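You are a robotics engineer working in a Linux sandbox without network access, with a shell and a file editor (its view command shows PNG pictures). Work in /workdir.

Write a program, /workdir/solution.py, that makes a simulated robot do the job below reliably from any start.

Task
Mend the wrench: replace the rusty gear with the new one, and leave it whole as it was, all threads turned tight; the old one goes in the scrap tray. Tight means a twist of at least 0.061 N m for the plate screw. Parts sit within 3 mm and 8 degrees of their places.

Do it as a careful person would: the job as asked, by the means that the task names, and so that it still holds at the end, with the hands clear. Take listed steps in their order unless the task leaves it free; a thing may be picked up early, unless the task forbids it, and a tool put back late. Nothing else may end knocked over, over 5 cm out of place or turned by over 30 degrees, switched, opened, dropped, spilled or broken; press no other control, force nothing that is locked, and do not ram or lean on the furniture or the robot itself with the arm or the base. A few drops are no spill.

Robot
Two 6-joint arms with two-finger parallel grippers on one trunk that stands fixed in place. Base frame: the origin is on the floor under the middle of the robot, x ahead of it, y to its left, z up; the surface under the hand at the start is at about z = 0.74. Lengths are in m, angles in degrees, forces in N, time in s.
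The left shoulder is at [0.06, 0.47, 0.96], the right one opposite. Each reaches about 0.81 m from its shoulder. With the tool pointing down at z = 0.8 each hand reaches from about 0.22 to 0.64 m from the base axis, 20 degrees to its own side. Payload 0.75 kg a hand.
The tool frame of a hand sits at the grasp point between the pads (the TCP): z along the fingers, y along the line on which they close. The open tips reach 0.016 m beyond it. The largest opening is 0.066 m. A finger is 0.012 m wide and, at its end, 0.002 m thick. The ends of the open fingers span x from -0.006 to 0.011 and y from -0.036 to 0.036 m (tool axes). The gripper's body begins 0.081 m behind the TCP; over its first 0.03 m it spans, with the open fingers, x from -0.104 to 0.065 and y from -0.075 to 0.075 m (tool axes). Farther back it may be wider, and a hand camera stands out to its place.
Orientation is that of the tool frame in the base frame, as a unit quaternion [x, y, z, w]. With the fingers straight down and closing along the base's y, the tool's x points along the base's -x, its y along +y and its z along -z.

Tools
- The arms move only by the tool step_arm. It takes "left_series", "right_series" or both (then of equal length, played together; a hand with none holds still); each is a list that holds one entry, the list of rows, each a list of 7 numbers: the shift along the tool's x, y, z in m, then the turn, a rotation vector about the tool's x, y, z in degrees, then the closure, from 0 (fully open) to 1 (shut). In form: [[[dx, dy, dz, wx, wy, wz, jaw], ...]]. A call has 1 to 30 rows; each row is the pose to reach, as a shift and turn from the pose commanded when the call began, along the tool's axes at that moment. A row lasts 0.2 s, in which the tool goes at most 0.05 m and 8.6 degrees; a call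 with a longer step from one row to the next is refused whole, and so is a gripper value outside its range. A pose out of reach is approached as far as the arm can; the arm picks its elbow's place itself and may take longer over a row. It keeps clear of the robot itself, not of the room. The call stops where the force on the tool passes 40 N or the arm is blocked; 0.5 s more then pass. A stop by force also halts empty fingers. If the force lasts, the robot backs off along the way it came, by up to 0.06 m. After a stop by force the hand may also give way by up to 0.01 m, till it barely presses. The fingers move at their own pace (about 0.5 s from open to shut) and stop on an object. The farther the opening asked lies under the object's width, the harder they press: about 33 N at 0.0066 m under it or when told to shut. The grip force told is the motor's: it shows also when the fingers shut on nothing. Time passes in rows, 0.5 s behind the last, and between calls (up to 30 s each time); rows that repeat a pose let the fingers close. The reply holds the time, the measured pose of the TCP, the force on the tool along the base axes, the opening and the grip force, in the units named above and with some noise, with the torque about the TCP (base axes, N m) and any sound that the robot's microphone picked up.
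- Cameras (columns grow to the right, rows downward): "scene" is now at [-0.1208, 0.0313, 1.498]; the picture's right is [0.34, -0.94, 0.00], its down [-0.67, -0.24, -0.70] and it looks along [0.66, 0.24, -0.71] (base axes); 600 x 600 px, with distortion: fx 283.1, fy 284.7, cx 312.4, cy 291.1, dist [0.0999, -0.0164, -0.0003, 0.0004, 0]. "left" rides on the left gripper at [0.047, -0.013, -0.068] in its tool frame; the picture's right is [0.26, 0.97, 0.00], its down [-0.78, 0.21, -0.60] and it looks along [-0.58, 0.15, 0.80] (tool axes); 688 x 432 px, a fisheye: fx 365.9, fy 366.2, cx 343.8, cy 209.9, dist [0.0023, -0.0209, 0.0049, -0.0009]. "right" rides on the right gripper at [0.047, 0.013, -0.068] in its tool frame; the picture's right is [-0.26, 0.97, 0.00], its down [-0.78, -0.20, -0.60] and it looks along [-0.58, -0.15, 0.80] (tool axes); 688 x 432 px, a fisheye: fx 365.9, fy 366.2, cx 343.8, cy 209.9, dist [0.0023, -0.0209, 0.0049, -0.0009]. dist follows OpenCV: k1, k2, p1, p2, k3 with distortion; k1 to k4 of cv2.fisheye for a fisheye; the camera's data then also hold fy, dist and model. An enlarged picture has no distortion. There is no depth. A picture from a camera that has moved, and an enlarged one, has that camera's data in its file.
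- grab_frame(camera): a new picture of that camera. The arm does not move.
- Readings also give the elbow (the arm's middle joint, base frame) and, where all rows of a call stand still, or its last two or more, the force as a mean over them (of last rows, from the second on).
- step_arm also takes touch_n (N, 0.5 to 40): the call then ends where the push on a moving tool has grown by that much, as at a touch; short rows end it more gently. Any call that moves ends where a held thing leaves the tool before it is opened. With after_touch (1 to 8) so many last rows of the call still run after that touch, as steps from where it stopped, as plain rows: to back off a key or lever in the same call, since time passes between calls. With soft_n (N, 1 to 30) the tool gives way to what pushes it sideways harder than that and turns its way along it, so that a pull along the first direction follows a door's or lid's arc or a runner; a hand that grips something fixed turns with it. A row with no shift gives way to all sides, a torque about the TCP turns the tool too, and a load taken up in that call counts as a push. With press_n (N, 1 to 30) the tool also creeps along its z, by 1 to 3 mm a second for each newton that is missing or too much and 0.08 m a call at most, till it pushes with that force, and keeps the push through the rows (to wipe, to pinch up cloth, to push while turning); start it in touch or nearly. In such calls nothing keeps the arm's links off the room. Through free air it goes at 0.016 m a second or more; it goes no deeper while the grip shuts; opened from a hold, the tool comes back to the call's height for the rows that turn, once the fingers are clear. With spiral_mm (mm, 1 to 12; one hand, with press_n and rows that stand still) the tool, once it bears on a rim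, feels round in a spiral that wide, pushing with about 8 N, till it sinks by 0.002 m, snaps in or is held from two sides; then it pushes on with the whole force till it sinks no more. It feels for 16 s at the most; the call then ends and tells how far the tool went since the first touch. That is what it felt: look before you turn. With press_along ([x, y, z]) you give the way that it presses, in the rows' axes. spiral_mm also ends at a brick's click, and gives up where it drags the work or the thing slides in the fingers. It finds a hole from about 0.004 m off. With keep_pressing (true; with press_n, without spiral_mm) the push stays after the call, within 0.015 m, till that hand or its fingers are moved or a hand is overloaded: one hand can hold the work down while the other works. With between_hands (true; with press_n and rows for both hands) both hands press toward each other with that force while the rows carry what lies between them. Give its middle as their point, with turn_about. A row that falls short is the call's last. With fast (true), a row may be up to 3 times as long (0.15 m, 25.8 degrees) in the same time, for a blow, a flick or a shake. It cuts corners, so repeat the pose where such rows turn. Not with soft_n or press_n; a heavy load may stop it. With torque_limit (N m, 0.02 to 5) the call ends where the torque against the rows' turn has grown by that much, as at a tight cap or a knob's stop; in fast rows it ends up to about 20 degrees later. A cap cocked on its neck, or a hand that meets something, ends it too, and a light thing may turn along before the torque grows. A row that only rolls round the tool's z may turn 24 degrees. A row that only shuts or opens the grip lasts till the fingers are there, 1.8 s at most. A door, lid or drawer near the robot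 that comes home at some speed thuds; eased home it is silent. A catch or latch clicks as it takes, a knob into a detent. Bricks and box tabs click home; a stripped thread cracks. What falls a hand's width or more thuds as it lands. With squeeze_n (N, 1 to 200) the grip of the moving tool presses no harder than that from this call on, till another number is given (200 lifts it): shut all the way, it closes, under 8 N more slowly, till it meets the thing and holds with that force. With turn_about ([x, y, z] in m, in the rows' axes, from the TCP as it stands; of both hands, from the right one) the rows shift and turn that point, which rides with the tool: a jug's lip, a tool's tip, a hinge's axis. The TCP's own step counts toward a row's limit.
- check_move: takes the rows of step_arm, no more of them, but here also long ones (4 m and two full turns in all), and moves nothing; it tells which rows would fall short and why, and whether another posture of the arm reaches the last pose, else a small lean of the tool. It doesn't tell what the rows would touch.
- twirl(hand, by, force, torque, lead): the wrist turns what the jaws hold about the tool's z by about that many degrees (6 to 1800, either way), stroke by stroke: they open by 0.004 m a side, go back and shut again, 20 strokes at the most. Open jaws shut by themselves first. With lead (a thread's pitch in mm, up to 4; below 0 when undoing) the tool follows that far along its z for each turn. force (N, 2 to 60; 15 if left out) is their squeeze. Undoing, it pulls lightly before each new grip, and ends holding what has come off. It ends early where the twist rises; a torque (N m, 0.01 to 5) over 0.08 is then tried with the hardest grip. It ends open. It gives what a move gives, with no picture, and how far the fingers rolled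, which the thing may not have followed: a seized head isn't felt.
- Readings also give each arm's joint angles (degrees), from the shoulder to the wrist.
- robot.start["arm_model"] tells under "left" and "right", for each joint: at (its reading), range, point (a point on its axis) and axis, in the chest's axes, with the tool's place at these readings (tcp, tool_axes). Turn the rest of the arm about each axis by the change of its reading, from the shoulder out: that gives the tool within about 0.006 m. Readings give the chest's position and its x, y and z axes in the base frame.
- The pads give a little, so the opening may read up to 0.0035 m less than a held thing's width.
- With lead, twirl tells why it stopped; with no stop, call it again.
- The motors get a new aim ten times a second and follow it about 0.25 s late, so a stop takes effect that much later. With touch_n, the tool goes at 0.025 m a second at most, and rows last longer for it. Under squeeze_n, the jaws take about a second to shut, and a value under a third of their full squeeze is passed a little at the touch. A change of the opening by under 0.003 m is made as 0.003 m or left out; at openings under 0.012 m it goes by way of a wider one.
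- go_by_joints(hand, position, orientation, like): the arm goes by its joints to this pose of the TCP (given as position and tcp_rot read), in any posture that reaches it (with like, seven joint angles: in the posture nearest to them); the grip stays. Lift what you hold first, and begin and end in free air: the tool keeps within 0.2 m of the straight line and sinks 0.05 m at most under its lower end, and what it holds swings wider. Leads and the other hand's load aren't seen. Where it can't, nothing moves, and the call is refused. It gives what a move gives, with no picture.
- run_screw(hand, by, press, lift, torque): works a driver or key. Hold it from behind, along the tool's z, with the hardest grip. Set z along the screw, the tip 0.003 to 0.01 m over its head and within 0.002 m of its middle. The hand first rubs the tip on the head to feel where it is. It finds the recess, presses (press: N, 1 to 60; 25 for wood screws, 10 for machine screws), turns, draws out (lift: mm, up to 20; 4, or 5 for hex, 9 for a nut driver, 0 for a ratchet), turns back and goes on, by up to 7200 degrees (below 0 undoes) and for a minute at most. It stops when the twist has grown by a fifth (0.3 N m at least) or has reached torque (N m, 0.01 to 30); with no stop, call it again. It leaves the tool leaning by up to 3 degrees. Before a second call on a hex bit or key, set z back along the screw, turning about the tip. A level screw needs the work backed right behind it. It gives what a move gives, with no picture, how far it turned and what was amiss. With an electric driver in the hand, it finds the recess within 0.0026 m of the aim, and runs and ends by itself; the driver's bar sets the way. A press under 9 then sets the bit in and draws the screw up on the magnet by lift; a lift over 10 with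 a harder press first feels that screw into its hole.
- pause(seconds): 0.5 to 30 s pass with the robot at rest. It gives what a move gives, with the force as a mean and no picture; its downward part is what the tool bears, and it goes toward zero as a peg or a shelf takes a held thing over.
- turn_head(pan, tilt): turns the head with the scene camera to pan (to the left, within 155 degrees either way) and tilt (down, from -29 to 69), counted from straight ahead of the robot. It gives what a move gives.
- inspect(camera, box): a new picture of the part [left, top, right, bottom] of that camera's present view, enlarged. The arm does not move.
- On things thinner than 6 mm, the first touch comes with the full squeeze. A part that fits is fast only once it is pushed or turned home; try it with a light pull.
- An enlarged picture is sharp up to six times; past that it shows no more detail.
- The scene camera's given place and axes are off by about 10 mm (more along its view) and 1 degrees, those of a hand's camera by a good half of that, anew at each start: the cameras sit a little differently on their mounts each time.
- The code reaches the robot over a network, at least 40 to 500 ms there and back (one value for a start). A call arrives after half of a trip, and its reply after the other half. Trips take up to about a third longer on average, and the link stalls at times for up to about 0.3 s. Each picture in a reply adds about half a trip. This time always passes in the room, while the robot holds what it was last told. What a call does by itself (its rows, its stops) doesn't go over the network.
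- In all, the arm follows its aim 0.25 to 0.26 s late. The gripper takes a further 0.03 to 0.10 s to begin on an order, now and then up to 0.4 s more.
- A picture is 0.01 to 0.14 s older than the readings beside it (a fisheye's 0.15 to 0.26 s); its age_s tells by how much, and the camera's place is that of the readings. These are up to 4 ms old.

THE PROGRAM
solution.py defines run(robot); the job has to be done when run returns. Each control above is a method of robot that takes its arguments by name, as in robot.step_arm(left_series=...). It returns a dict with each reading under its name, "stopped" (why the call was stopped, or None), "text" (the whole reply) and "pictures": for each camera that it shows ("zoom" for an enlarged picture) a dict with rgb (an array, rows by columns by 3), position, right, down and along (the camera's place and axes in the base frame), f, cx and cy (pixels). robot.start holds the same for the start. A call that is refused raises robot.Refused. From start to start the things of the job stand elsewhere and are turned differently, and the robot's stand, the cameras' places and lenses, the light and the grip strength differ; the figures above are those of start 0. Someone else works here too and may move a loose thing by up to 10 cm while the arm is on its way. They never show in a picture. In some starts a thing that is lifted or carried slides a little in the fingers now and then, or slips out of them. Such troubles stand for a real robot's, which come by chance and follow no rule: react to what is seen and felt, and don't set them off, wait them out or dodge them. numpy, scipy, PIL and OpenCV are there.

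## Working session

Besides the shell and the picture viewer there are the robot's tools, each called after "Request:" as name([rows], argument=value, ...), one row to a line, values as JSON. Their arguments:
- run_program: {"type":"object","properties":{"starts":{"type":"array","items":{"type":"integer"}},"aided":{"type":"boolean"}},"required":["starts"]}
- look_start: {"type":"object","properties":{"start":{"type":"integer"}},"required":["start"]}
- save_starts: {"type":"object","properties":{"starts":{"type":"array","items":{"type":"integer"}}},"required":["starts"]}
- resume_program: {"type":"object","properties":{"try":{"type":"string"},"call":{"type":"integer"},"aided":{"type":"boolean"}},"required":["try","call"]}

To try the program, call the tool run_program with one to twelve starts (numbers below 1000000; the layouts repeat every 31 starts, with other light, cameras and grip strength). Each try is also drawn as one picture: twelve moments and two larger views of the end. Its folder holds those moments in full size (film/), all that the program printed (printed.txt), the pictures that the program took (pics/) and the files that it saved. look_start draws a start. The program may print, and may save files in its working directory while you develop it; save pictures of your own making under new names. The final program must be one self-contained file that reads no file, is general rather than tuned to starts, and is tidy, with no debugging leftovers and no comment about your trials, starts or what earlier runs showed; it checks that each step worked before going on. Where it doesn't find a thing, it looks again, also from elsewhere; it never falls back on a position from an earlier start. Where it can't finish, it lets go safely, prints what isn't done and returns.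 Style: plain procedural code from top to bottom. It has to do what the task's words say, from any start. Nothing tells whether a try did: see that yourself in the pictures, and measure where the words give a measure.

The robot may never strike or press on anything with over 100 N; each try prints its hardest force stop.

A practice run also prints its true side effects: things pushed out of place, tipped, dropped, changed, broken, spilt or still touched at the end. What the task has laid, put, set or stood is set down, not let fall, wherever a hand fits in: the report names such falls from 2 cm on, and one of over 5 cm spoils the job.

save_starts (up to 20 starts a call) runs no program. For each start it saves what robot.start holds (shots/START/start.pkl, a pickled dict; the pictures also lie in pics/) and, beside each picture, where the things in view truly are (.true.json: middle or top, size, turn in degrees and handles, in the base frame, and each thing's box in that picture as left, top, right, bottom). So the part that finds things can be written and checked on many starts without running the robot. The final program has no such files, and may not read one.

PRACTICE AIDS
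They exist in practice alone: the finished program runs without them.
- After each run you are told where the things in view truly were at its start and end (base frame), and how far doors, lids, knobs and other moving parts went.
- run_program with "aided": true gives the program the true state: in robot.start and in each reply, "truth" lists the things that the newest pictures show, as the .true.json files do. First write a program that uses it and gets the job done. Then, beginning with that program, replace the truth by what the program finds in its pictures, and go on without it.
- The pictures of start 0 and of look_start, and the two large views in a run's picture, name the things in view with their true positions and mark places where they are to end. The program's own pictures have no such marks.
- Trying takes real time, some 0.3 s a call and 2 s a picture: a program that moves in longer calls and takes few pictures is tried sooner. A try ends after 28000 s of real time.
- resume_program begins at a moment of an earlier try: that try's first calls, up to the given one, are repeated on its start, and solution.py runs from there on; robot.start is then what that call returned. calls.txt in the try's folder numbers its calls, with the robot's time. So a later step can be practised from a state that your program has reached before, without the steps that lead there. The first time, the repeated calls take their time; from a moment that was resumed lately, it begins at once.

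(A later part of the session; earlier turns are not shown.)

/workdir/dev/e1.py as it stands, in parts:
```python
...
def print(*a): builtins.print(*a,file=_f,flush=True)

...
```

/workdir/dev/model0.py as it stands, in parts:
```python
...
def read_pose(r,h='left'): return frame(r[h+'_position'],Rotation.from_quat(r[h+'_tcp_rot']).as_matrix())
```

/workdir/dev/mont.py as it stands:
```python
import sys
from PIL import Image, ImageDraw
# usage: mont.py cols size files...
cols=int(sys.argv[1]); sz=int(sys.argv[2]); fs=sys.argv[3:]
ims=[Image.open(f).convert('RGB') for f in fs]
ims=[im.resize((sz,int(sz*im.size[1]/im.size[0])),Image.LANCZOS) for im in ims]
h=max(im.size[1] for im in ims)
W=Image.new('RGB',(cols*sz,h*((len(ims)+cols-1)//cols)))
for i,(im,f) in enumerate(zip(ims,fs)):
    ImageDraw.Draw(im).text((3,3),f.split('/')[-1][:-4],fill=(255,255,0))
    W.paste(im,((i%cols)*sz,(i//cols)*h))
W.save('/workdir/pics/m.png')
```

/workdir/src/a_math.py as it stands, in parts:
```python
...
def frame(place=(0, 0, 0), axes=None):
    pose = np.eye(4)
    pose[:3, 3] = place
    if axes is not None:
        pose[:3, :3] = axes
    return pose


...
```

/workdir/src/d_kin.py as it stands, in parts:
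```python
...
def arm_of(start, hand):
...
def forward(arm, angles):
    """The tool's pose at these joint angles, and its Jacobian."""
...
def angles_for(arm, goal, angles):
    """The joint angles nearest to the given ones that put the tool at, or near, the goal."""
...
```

```bash
cd /workdir && python3 -c "
import json,pickle
d=json.load(open('shots/0/pics/000_scene.true.json'))
for x in (d if isinstance(d,list) else d.items()): print(x)
V,P=pickle.load(open('dev/V3.pkl','rb')); print({k:round(float(v),2) for k,v in P.items()})
s=pickle.load(open('shots/0/start.pkl','rb')); print(s['arm_model']['left']); print(s['text'][:1500])
"; cat dev/e1.py; cat dev/ba.py
```

```text
('time_s', 0.0)
('things', [{'name': 'gear', 'centre': [0.333, 0.223, 0.779], 'size': [0.043, 0.043, 0.055], 'yaw': 147.0, 'tilt': 0, 'foot_top_z': [0.752, 0.807], 'box': [292, 333, 306, 352]}, {'name': 'ratchet cover plate', 'centre': [0.415, 0.07, 0.786], 'size': [0.096, 0.06, 0.012], 'yaw': -90.0, 'tilt': 0, 'foot_top_z': [0.78, 0.792], 'box': [339, 325, 370, 343]}, {'name': 'plate screw', 'centre': [0.403, 0.038, 0.78], 'size': [0.008, 0.008, 0.017], 'yaw': -90.0, 'tilt': 0, 'foot_top_z': [0.772, 0.789]}, {'name': 'plate screw', 'centre': [0.427, 0.038, 0.78], 'size': [0.008, 0.008, 0.017], 'yaw': -90.0, 'tilt': 0, 'foot_top_z': [0.772, 0.789]}, {'name': 'red reversing lever', 'centre': [0.415, 0.05, 0.791], 'size': [0.032, 0.014, 0.013], 'yaw': -90.0, 'tilt': 0, 'foot_top_z': [0.784, 0.797], 'box': [356, 331, 366, 338]}, {'name': 'rusty gear', 'centre': [0.415, 0.088, 0.785], 'size': [0.043, 0.043, 0.055], 'yaw': -90.0, 'tilt': 0, 'foot_top_z': [0.758, 0.813], 'box': [345, 324, 353, 335]}, {'name': 'scrap tray', 'top': [0.49, 0.303, 0.756], 'size': [0.1, 0.086], 'yaw': -90.0}, {'name': 'wrench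 body', 'centre': [0.415, -0.031, 0.766], 'size': [0.302, 0.064, 0.028], 'yaw': -90.0, 'tilt': 0, 'foot_top_z': [0.752, 0.78], 'box': [338, 329, 439, 369]}, {'name': 'yellow t-handle hex key', 'centre': [0.47, -0.277, 0.811], 'size': [0.076, 0.015, 0.111], 'yaw': -90.0, 'tilt': 0, 'foot_top_z': [0.756, 0.867], 'box': [471, 335, 506, 356]}, {'name': 'blue work board', 'centre': [0.45, 0.018, 0.767], 'size': [0.72, 0.32, 0.054], 'yaw': -90.0, 'tilt': 0, 'foot_top_z': [0.74, 0.794], 'box': [248, 277, 503, 434]}, {'name': 'scrap tray', 'centre': [0.49, 0.303, 0.766], 'size': [0.115, 0.1, 0.028], 'yaw': -90.0, 'tilt': 0, 'foot_top_z': [0.752, 0.78], 'box': [275, 286, 315, 317]}])
{'sby': 3.99, 'mz': -0.15, 'sx': 11.73, 'sy': -49.51, 'sr': 3.74, 'sh': 36.23, 'bx0': -122.83, 'bx1': 192.93, 'by0': -428.73, 'by1': 287.79, 'sb0': 32.68, 'sb1': 43.62, 'sbw': 11.99, 'sbh': 11.03, 'eb0': 32.75, 'eb1': 42.7, 'ebw': 9.99, 'hb0': 14.97, 'hb1': 25.52, 'hby': -235.43, 'he': -272.48, 'r1': 110.06, 'r2': 170.06, 'rw': 2.96, 'rx0': -109.88, 'rx1': -50.05, 'rh': 8.14, 'hx0': 82.91, 'hx1': 107.09, 'hy0': -269.86, 'hy1': -204.85, 'hh': 8.88, 'fil': 0.93, 'pR': 30.0, 'pr': 20.96, 'pl': 45.1, 'bR': 32.0, 'br': 23.0, 'bl': 45.1, 'ly': -29.25, 'lr': 7.01, 'lw0': 3.94, 'lw1': 2.41, 'll': 24.85, 'lh': 45.09, 'lh2': 45.41, 'dw': 9.49, 'dh': 60.72, 'bossr': 17.0, 'bossh': 39.78, 'cr': 13.58, 'ch': 40.17}
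{'at': [39.39, 3.05, 0.01, 85.3, -0.01, 92.92, 39.22], 'range': [[-175.0, 175.0], [-104.0, 70.0], [0.0, 0.0], [2.0, 178.0], [-175.0, 175.0], [-105.0, 126.0], [-175.0, 175.0]], 'point': [[0.06, 0.47, -0.0481], [0.06, 0.47, 0.0], [0.06, 0.47, 0.0], [0.1183, 0.4221, 0.2964], [0.2728, 0.2953, 0.3022], [0.3501, 0.2318, 0.305], [0.3483, 0.2333, 0.2003]], 'axis': [[0.0, 0.0, -1.0], [0.6346, 0.7729, 0.0], [0.0, 0.0, 0.0], [0.6346, 0.7729, 0.0], [-0.7725, 0.6343, -0.0288], [0.6346, 0.7729, 0.0002], [0.017, -0.0142, 0.9998]], 'slides': [False, False, False, False, False, False, False], 'tcp': [0.3467, 0.2347, 0.1053], 'tool_axes': [[-0.9999, 0.0021, 0.0162], [0.0023, 0.9999, 0.0142], [-0.0162, 0.0142, -0.9998]]}
t: 0.0
left_position: [0.3465, 0.2348, 1.0652]
left_tcp_rot: [0.001, 1.0, 0.007, -0.008]
left_contact_force: [0.1, 0.6, 0.5]
left_wrist_torque: [0.02, -0.01, 0.01]
left_width: 0.066
left_finger_force: 0.0
left_joint angles: [39.4, 3.1, 0.0, 85.3, 0.0, 92.9, 39.2]
left_elbow: [0.1179, 0.4222, 1.2558]
right_position: [0.342, -0.0812, 1.005]
right_tcp_rot: [-0.003, 1.0, -0.01, -0.007]
right_contact_force: [0.0, -0.1, -0.3]
right_wrist_torque: [-0.01, 0.0, 0.01]
right_width: 0.066
right_finger_force: 0.0
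right_joint angles: [54.0, 26.0, 0.0, 63.8, 0.0, 91.6, 53.7]
right_elbow: [0.1693, -0.32, 1.204]
chest position: [-0.0, 0.0001, 0.96]
chest axes: [[1.0, 0.0, 0.0], [0.0, 1.0, 0.0], [0.0, 0.0, 1.0]]
head pan, tilt: [19.9, 45.2]
LOG=[]
def snap(robot, h, box=None):
    r = robot.grab_frame(camera=h) if box is None else robot.inspect(camera=h, box=[int(b) for b in box])
    pic = r['pictures'][h if box is None else 'zoom']
    LOG.append(dict(pic=pic, cam=h, box=box, read={k:v for k,v in S['last'].items() if k not in('pictures','truth')}, cmd=dict(S['left'])))
    return pic
def zoom(robot,h,pic,P,half):
    c,R=cam_of(pic); u=proj(pic,(np.array(P)-c)@R); H,W=pic['rgb'].shape[:2]
    u=np.clip(u,half,[W-half,H-half])
    return snap(robot,h,[u[0]-half,u[1]-half,u[0]+half,u[1]+half])

_f=open('log.txt','w')
import builtins
def print(*a): builtins.print(*a,file=_f,flush=True)

def run(robot):
    init(robot)
    X=.415
    move('right', [0.25, -0.47, 1.0], DOWN)
    m=arm_model(robot.start,'left')
    p0=np.array([X,.04,.86]); rad=p0-[.06,.47,.86]; rad/=np.linalg.norm(rad); tan=np.cross([0,0,1],rad)
    r=move('left',p0-[0,0,.01],DOWN,jaw=0)
    r=move('left',p0,DOWN,jaw=0)
    q0=ik(m,S['left']['p'],S['left']['R'],np.array(r['left_joint angles'])[J])
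    ID=[]
    def rec(tag,d,r): ID.append((tag,d,ik(m,S['left']['p'],S['left']['R'],q0),{k:v for k,v in r.items() if k not in('pictures','truth')}))
    ks=list(range(20))+list(range(20,-1,-1))
    for k in ks: rec('pitch',k,move('left',p0,vr(tan*.03*k)@DOWN,hold=4))
    for k in ks: rec('rad',k,move('left',p0+rad*k*.0001,DOWN,hold=4))
    for k in ks: rec('z',k,move('left',p0-[0,0,k*.0003],DOWN,hold=4))
    for k in ks: rec('tan',k,move('left',p0+tan*k*.0004,DOWN,hold=4))
    for k in ks: rec('lean',k,move('left',p0,vr(rad*.05*k)@DOWN,hold=4))
    pickle.dump((m,ID,rad,tan), open('id.pkl','wb'))
    print(robot.check_move(left_series=[[[0,0,0,0,0,0,0],[-.05,-.05,0,0,0,0,0]]])['text'])
from model0 import *
def bundle(V,PAR,build,free,things_of,widths=(5,4,3,2,1.5,1.2,1,1),intr=True,extra=None,psig=3.):
    starts=sorted({(v['s'],v['g'][0]['cam']) for v in V})
    K={s:np.zeros(4) for s in starts}; P0=dict(PAR)
    n=len(free); nk=4*len(starts); N=n+nk+6*len(V)
    def tweak(pic,k):
        p=dict(pic)
        if 'dist' in p:
            p['f']*=1+k[0]/100; p['fy']*=1+k[0]/100; p['cx']+=k[1]; p['cy']+=k[2]
        else: p['f']*=1+k[3]/100
        return p
    for width in widths:
        sh=build(PAR); dE={}
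        for j,k in enumerate(free):
            s2=build({**PAR,k:PAR[k]+1e-4})
            for name in sh:
                a=np.vstack([p['edges'] for p in sh[name]]); b=np.vstack([p['edges'] for p in s2[name]])
                if a.shape!=b.shape: print('shape change',k); continue
                if len(a) and np.abs(a-b).max()>1e-13: dE[j,name]=((b-a)[:,:3]/1e-4,(b-a)[:,12]/1e-4)
        H=np.zeros((N,N)); B=np.zeros(N); tot=0; good=0; rs={}
        for vi,v in enumerate(V):
            th=things_of(v,sh); cam=v['cam']; key=(v['s'],v['g'][0]['cam']); ki=starts.index(key)
            poses={nm:cam@t['pose'] if t.get('rides') else t['pose'] for nm,t in th.items()}
            bl=[(t['shape'],poses[nm]) for nm,t in th.items()]
            cols=np.r_[np.arange(n),n+4*ki+np.arange(4),n+nk+6*vi+np.arange(6)]
            for l in v['g']:
                pic=tweak(l['pic'],K[key]); im=pic['rgb'].astype(np.float32)
                for name,t in th.items():
                    s=samples_in_view(pic,cam,t['shape'],poses[name],bl)
                    if not len(s['points']): continue
                    w=width*max(1,pic['f']/1000)
                    o,st=edge_candidates(im,s['pixels'],s['normals'],s['look'],int(3*w)+1)
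                    wt=st*np.exp(-.5*(o/w)**2); wt/=wt.sum(1,keepdims=True)+.25; wt/=max(1,pic['f']/1000)**2
                    g=s['gradient']; Jm=np.zeros((len(g),n+10))
                    out=facing_edges(t['shape'],poses[name],cam[:3,3])[2][s['index']]
                    for j in range(n):
                        if (j,t.get('model',name)) in dE:
                            dp,df=dE[j,t.get('model',name)]; Jm[:,j]=np.sum(g*(dp[s['index']]@poses[name][:3,:3].T+df[s['index'],None]*out),1)
                    rad=np.sum((s['pixels']-[pic['cx'],pic['cy']])*s['normals'],1)/100
                    if intr:
                        if 'dist' in pic: Jm[:,n]=rad; Jm[:,n+1:n+3]=s['normals']
                        else: Jm[:,n+3]=rad
                    Jm[:,n+4:]=-np.hstack([g*MM,np.cross(s['points']-cam[:3,3],g)*DEG])
                    H[np.ix_(cols,cols)]+=Jm.T@(Jm*wt.sum(1)[:,None]); B[cols]+=Jm.T@(wt*o).sum(1)
                    a=rs.setdefault(name,np.zeros(4)); a+=[(wt*o*o).sum(),wt.sum(),((st*np.exp(-.5*(o/w)**2)).max(1)>.2).sum(),len(o)]
        for j,k in enumerate(free): H[j,j]+=1/psig**2; B[j]+=(P0[k]-PAR[k])/psig**2
        if extra:
            for coef,val,sig in extra:
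                a=np.zeros(N)
                for k,c in coef.items(): a[free.index(k)]=c
                H+=np.outer(a,a)/sig**2; B+=a*(val-sum(c*PAR[k] for k,c in coef.items()))/sig**2
        H[np.arange(n,N),np.arange(n,N)]+=.3
        d=np.linalg.solve(H,B)*(1.4 if width>1 else 1)
        for j,k in enumerate(free): PAR[k]+=d[j]
        for i,s in enumerate(starts): K[s]+=d[n+4*i:n+4*i+4]
        for vi,v in enumerate(V): v['cam']=nudged(v['cam'],d[n+nk+6*vi:][:6]*np.repeat([MM,DEG],3))
        print(width,{k:(float(np.sqrt(a[0]/a[1]).round(2)),float((a[2]/a[3]).round(2))) for k,a in rs.items()},flush=True)
    sd=np.sqrt(np.diag(np.linalg.inv(H)))
    print(' '.join('%s=%.2f(%.2f)'%(k,PAR[k],sd[j]) for j,k in enumerate(free)))
    if intr:
        for s in starts: print(s,K[s])
    for vi,v in enumerate(V): i=n+nk+6*vi; v['H']=H[i:i+6,i:i+6]
    return PAR
def things_of(v,sh):
    th={n:dict(shape=x,pose=v['W'],doubt=spread(0,0)) for n,x in sh.items()}
    g=v['g']
    if g[0]['cam']=='left': th['fingers']=dict(shape=fingers(.066),pose=inverse(told_camera(g[0]['pic']))@read_pose(g[0]['read']),doubt=spread(0,0),rides=True)
    return th
if __name__=='__main__':
    V=pickle.load(open('V.pkl','rb'))
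    free=[k for k in PAR if k not in('bossr','bossh')]
    bundle(V,PAR,build,free,things_of,widths=(8,6,5,4,3,2,1.5,1.2,1,1),extra=[({'by1':1,'by0':-1},720,.3),({'pR':1},30,.02)])
    pickle.dump((V,PAR),open('V2.pkl','wb'))
    sh=build(PAR)
    save('m.png',tile([overlay(V[i]['g'][j]['pic'],V[i]['cam'],things_of(V[i],sh)) for i,j in ((7,1),(9,1),(11,1),(26,2),(28,2),(19,3))],3))
```

View /workdir/start0/pics/000_scene.png

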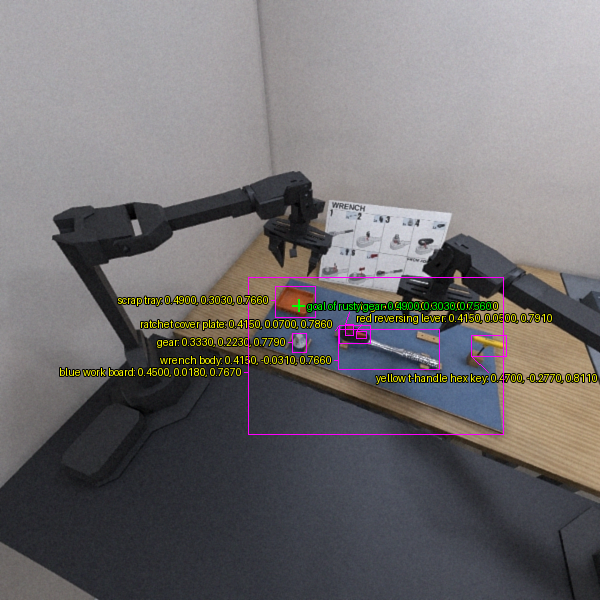

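```bash
cd /workdir && ls runs/005_start0/pics | head -100 | tr '\n' ' '; python3 dev/mont.py 3 560 $(ls runs/005_start0/pics/*.png | sed -n '1p;2p;4p;5p;6p;7p')
```

```text
000_left.json 000_left.png 000_right.json 000_right.png 000_scene.json 000_scene.png 005_scene.json 005_scene.png 006_zoom.json 006_zoom.png 007_zoom.json 007_zoom.png 008_zoom.json 008_zoom.png 009_zoom.json 009_zoom.png 011_left.json 011_left.png 012_zoom.json 012_zoom.png 015_left.json 015_left.png 016_zoom.json 016_zoom.png 019_left.json 019_left.png 020_zoom.json 020_zoom.png 022_left.json 022_left.png 023_zoom.json 023_zoom.png 026_left.json 026_left.png 027_zoom.json 027_zoom.png 029_left.json 029_left.png 030_zoom.json 030_zoom.png 033_left.json 033_left.png 034_zoom.json 034_zoom.png 035_zoom.json 035_zoom.png 037_left.json 037_left.png 038_zoom.json 038_zoom.png 039_zoom.json 039_zoom.png 042_left.json 042_left.png 043_zoom.json 043_zoom.png 044_zoom.json 044_zoom.png 046_left.json 046_left.png 047_zoom.json 047_zoom.png 048_zoom.json 048_zoom.png 051_left.json 051_left.png 052_zoom.json 052_zoom.png 053_zoom.json 053_zoom.png 055_left.json 055_left.png 056_zoom.json 056_zoom.png 059_left.json 059_left.png 060_zoom.json 060_zoom.png 062_left.json 062_left.png 063_zoom.json 063_zoom.png 066_left.json 066_left.png 067_zoom.json 067_zoom.png 069_left.json 069_left.png 070_zoom.json 070_zoom.png 071_zoom.json 071_zoom.png 074_left.json 074_left.png 075_zoom.json 075_zoom.png 076_zoom.json 076_zoom.png 078_left.json 078_left.png 
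```

View /workdir/pics/m.png

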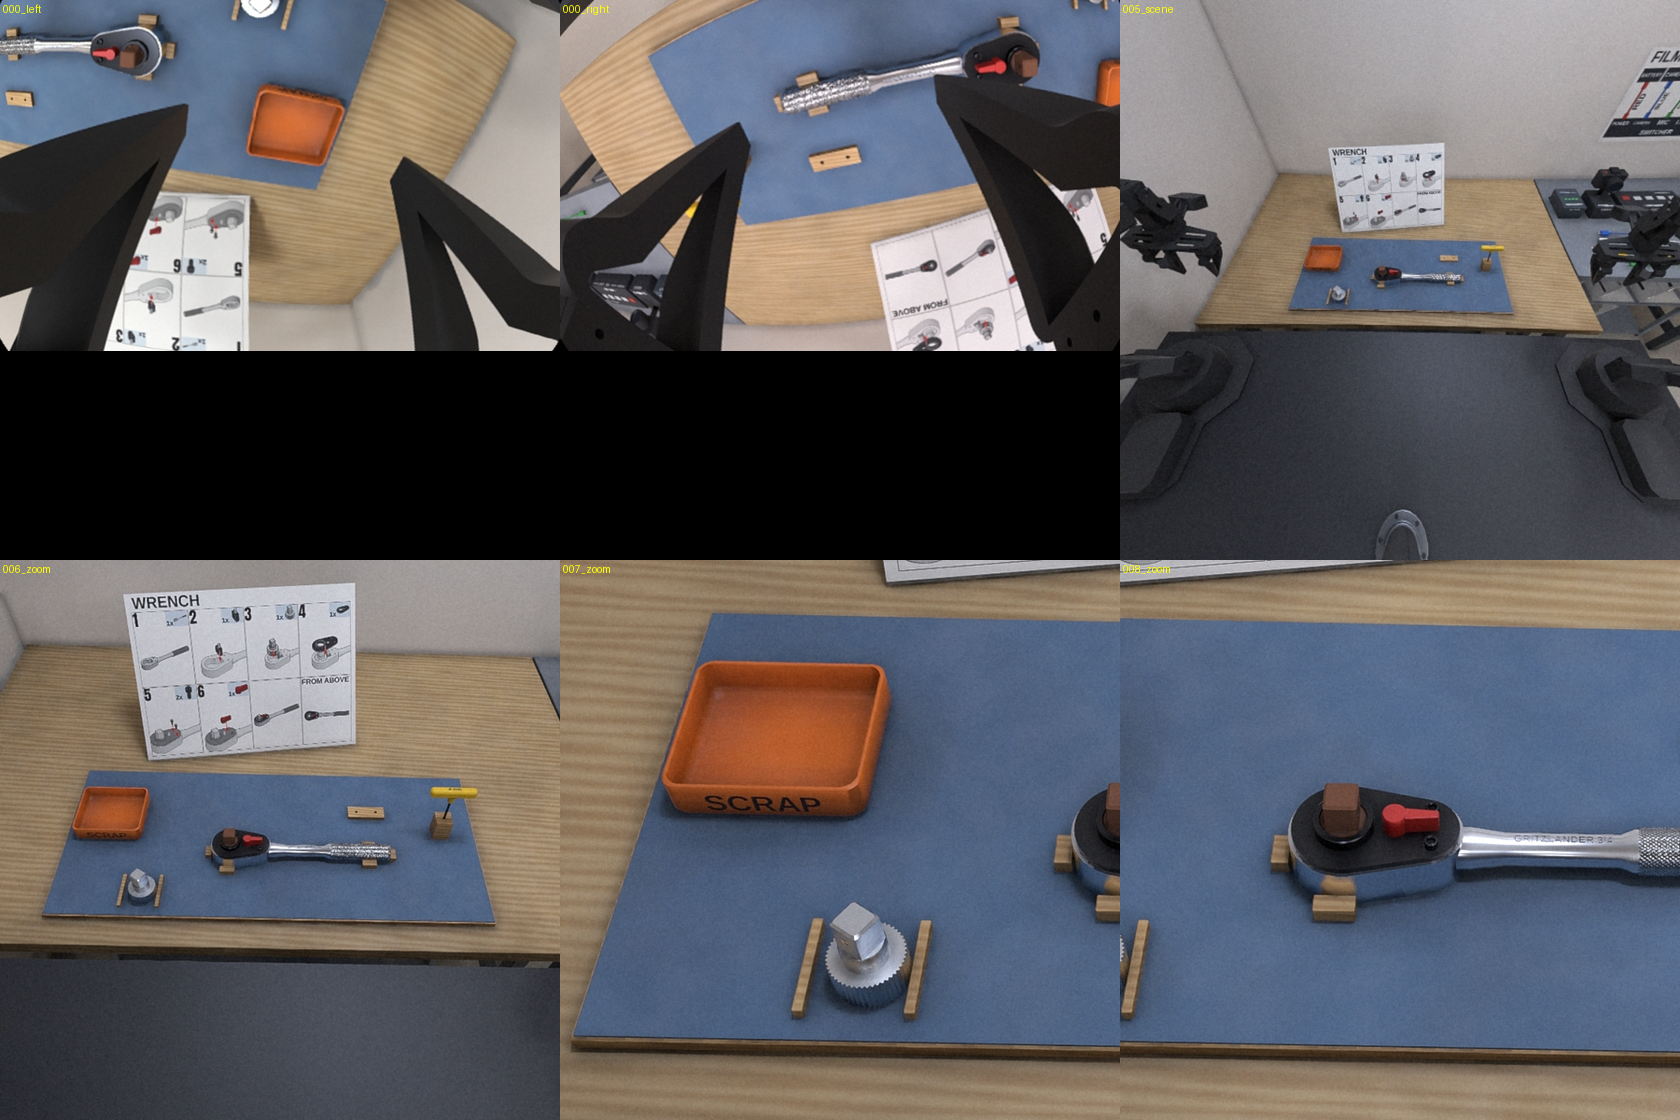

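```bash
cd /workdir/dev && cat > t9.py <<'EOF'
from model0 import *
def wrench(r): return np.r_[r.get('left_mean force',r['left_contact_force']),r['left_wrist_torque']]
st=pickle.load(open('/workdir/shots/0/start.pkl','rb')); arm=arm_of(st,'left')
m,ID,rad,tan=pickle.load(open('/workdir/runs/007_start0/id.pkl','rb'))
def reg(L,T):
    L=np.array(L);T=np.array(T)
    for j in range(6):
        A=np.c_[L[:,j],np.ones(len(L))]; c=np.linalg.lstsq(A,T[:,j],rcond=None)[0]
        print(j,'K',c[0].round(1),'c',c[1].round(2),'res',(A@c-T[:,j]).std().round(3),'lag range',(np.percentile(L[:,j],[0,10,50,90,100])/DEG).round(2),'tau',np.percentile(T[:,j],[0,10,50,90,100]).round(2))
L=[];T=[]
for tag,k,qc,r in ID:
    q=angles_for(arm,read_pose(r),np.array(r['left_joint angles'])[JOINTS]*DEG)
    L.append(qc*DEG-q); T.append(forward(arm,q)[1].T@wrench(r))
reg(L,T)
print(ID[3][3]['text'])
for s in (0,1,3):
    st=pickle.load(open(f'/workdir/shots/{s}/start.pkl','rb')); arm=arm_of(st,'left')
    L=[];T=[]
    for l in pickle.load(open(f'/workdir/runs/005_start{s}/log.pkl','rb')):
        if l['cam']!='left' or l['box'] is not None: continue
        r=l['read']; q=angles_for(arm,read_pose(r),np.array(r['left_joint angles'])[JOINTS]*DEG)
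        L.append(angles_for(arm,frame(l['cmd']['p'],l['cmd']['R']),q)-q); T.append(forward(arm,q)[1].T@wrench(r))
    print(s); reg(L,T)
    if s==0:
        for a,b in zip(L,T): print((a/DEG).round(2),b.round(2))
EOF
python3 t9.py
```

```text
0 K -46.5 c 0.05 res 0.099 lag range [-0.33  0.01  0.22  0.36  0.48] tau [-0.5  -0.27 -0.12  0.11  0.41]
1 K 113.6 c 2.31 res 0.908 lag range [-1.31 -1.25 -1.14 -0.76 -0.58] tau [-1.68 -1.03  0.18  1.7   2.11]
2 K -21.8 c 0.18 res 2.018 lag range [0.44 0.65 0.84 1.33 1.8 ] tau [-3.54 -2.4  -0.64  3.12  4.2 ]
3 K -3.9 c -0.06 res 0.068 lag range [-0.17  0.14  0.19  0.31  0.56] tau [-0.24 -0.15 -0.08  0.01  0.17]
4 K -216.1 c -2.83 res 1.203 lag range [-1.37 -1.08 -0.63 -0.4  -0.3 ] tau [-2.88 -1.93 -0.56  2.16  3.21]
5 K -17.1 c -0.03 res 0.036 lag range [-0.38 -0.2   0.06  0.14  0.32] tau [-0.14 -0.09 -0.05  0.05  0.12]
t: 14.0
left_position: [0.4179, 0.0415, 0.8551]
left_tcp_rot: [-0.001, 1.0, 0.006, -0.002]
left_contact_force: [6.6, -6.8, 0.3]
left_mean force: [6.2, -6.28, 0.2]
left_wrist_torque: [0.05, 0.13, -0.02]
left_width: 0.066
left_finger_force: 0.1
left_joint angles: [50.2, 49.2, 0.0, 51.6, -0.3, 79.9, 50.3]
left_elbow: [0.2299, 0.266, 1.1109]
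right_position: [0.2484, -0.4694, 0.9989]
right_tcp_rot: [-0.001, 1.0, 0.012, 0.002]
right_contact_force: [4.7, 1.4, 1.6]
right_mean force: [5.33, 1.47, 2.45]
right_wrist_torque: [-0.07, -0.07, -0.08]
right_width: 0.066
right_finger_force: 0.0
right_joint angles: [-1.3, -32.0, 0.0, 131.1, 1.4, 80.7, -1.6]
right_elbow: [-0.0489, -0.468, 1.246]
left joints allow a turn about the tool's z of: [220.0, -120.0]
chest position: [-0.0, 0.0001, 0.96]
chest axes: [[1.0, 0.0, 0.0], [0.0, 1.0, 0.0], [0.0, 0.0, 1.0]]
head pan, tilt: [19.9, 45.2]
0
0 K -39.8 c 0.08 res 0.091 lag range [-0.44 -0.39 -0.08  0.48  0.51] tau [-0.33 -0.27  0.13  0.35  0.45]
1 K 65.6 c 1.07 res 0.492 lag range [-1.51 -0.87 -0.17  0.17  0.34] tau [-1.   -0.05  0.95  1.45  1.52]
2 K -183.9 c 2.9 res 2.27 lag range [-0.4  -0.26  0.31  0.75  0.78] tau [-3.95 -2.37  3.27  3.77  3.92]
3 K -4.0 c 0.02 res 0.157 lag range [-0.11 -0.07  0.21  0.35  0.4 ] tau [-0.25 -0.2  -0.    0.21  0.27]
4 K -158.7 c 0.23 res 1.772 lag range [-0.88 -0.81 -0.36 -0.1  -0.08] tau [-3.12 -1.69  2.26  2.86  3.09]
5 K -12.6 c 0.02 res 0.044 lag range [-0.57 -0.45  0.21  0.59  0.72] tau [-0.13 -0.12  0.01  0.12  0.13]
[ 0.3   0.34 -0.4   0.02 -0.1   0.3 ] [-0.21  0.72  2.94 -0.08  1.71 -0.05]
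[ 0.51  0.17 -0.12  0.03 -0.3  -0.09] [-0.33  0.91  3.11 -0.15  1.92  0.07]
[ 0.46  0.18 -0.23 -0.11 -0.19 -0.16] [-0.18  0.87  3.23 -0.01  2.17  0.13]
[-0.11 -0.73  0.77 -0.1  -0.4   0.12] [ 0.23  0.25 -2.33  0.13 -1.48  0.08]
[ 0.51 -0.83  0.78 -0.06 -0.36  0.66] [-0.22  0.32 -2.19 -0.25 -1.54 -0.13]
[-0.44 -0.17  0.28 -0.03 -0.52 -0.2 ] [0.45 0.99 3.3  0.14 2.35 0.09]
[ 0.12  0.16 -0.32  0.06 -0.25  0.56] [ 0.13  1.21  3.68  0.01  2.63 -0.11]
[-0.05 -0.19  0.45 -0.06 -0.62 -0.26] [0.05 0.4  2.09 0.16 1.64 0.13]
[-0.27 -0.17  0.48  0.2  -0.79 -0.4 ] [0.38 1.22 3.4  0.27 2.4  0.1 ]
[-0.37 -0.09  0.29  0.26 -0.6  -0.37] [0.33 1.36 3.69 0.26 2.62 0.12]
[-0.28 -0.28  0.67  0.22 -0.81 -0.57] [0.23 1.52 3.92 0.19 2.78 0.09]
[-0.42 -0.21  0.59  0.22 -0.8  -0.55] [0.13 1.44 3.75 0.13 3.05 0.08]
[ 0.41 -0.35  0.75  0.3  -0.88  0.45] [-0.27  1.33  3.37 -0.2   2.76 -0.1 ]
[ 0.34 -0.97  0.32  0.39 -0.08  0.46] [-0.29 -1.   -2.46 -0.21 -2.05 -0.1 ]
[-0.35 -1.51  0.75  0.4  -0.26  0.72] [ 0.34 -0.77 -3.95 -0.01 -3.12 -0.09]
[-0.35 -0.05  0.15  0.34 -0.36  0.5 ] [ 0.34  1.32  3.69 -0.    2.7  -0.12]
[-0.28 -0.07  0.21  0.24 -0.16  0.3 ] [ 0.32  0.33  1.67 -0.01  1.41 -0.12]
[ 0.42  0.07  0.01  0.23 -0.09  0.4 ] [-0.15  1.49  3.81 -0.11  3.09 -0.09]
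1
0 K -35.4 c 0.01 res 0.123 lag range [-0.49 -0.38 -0.16  0.34  0.4 ] tau [-0.38 -0.27  0.11  0.28  0.38]
1 K -0.0 c 0.56 res 0.729 lag range [-1.61 -0.99 -0.1   0.29  0.53] tau [-1.23 -0.38  0.65  1.24  2.08]
2 K -229.4 c 2.09 res 1.406 lag range [-0.52 -0.39  0.15  0.8   0.91] tau [-3.39 -2.03  2.52  3.32  3.51]
3 K 6.5 c -0.04 res 0.144 lag range [0.18 0.45 0.62 0.74 0.86] tau [-0.26 -0.16  0.06  0.18  0.29]
4 K -12.4 c 0.86 res 1.466 lag range [-0.53 -0.48 -0.24  0.01  0.11] tau [-2.64 -1.1   1.56  2.19  2.47]
5 K -12.0 c -0.04 res 0.031 lag range [-0.9  -0.67 -0.23  0.28  0.51] tau [-0.12 -0.09 -0.    0.12  0.14]
3
0 K -45.5 c 0.0 res 0.09 lag range [-0.39 -0.36 -0.17  0.39  0.4 ] tau [-0.32 -0.31  0.1   0.32  0.36]
1 K 51.1 c 1.13 res 0.529 lag range [-1.69 -0.86 -0.16  0.13  0.64] tau [-0.88  0.08  1.05  1.51  1.74]
2 K -202.6 c 2.82 res 1.915 lag range [-0.8  -0.28  0.21  0.7   0.97] tau [-3.77 -1.72  3.28  3.85  4.01]
3 K -13.7 c 0.08 res 0.158 lag range [0.08 0.19 0.31 0.45 0.45] tau [-0.32 -0.17  0.01  0.22  0.25]
4 K -70.6 c 1.2 res 1.769 lag range [-0.85 -0.57 -0.29 -0.06  0.24] tau [-3.01 -1.16  2.36  2.97  3.27]
5 K -14.0 c -0.01 res 0.049 lag range [-0.55 -0.46 -0.15  0.38  0.5 ] tau [-0.14 -0.11 -0.    0.12  0.14]
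```

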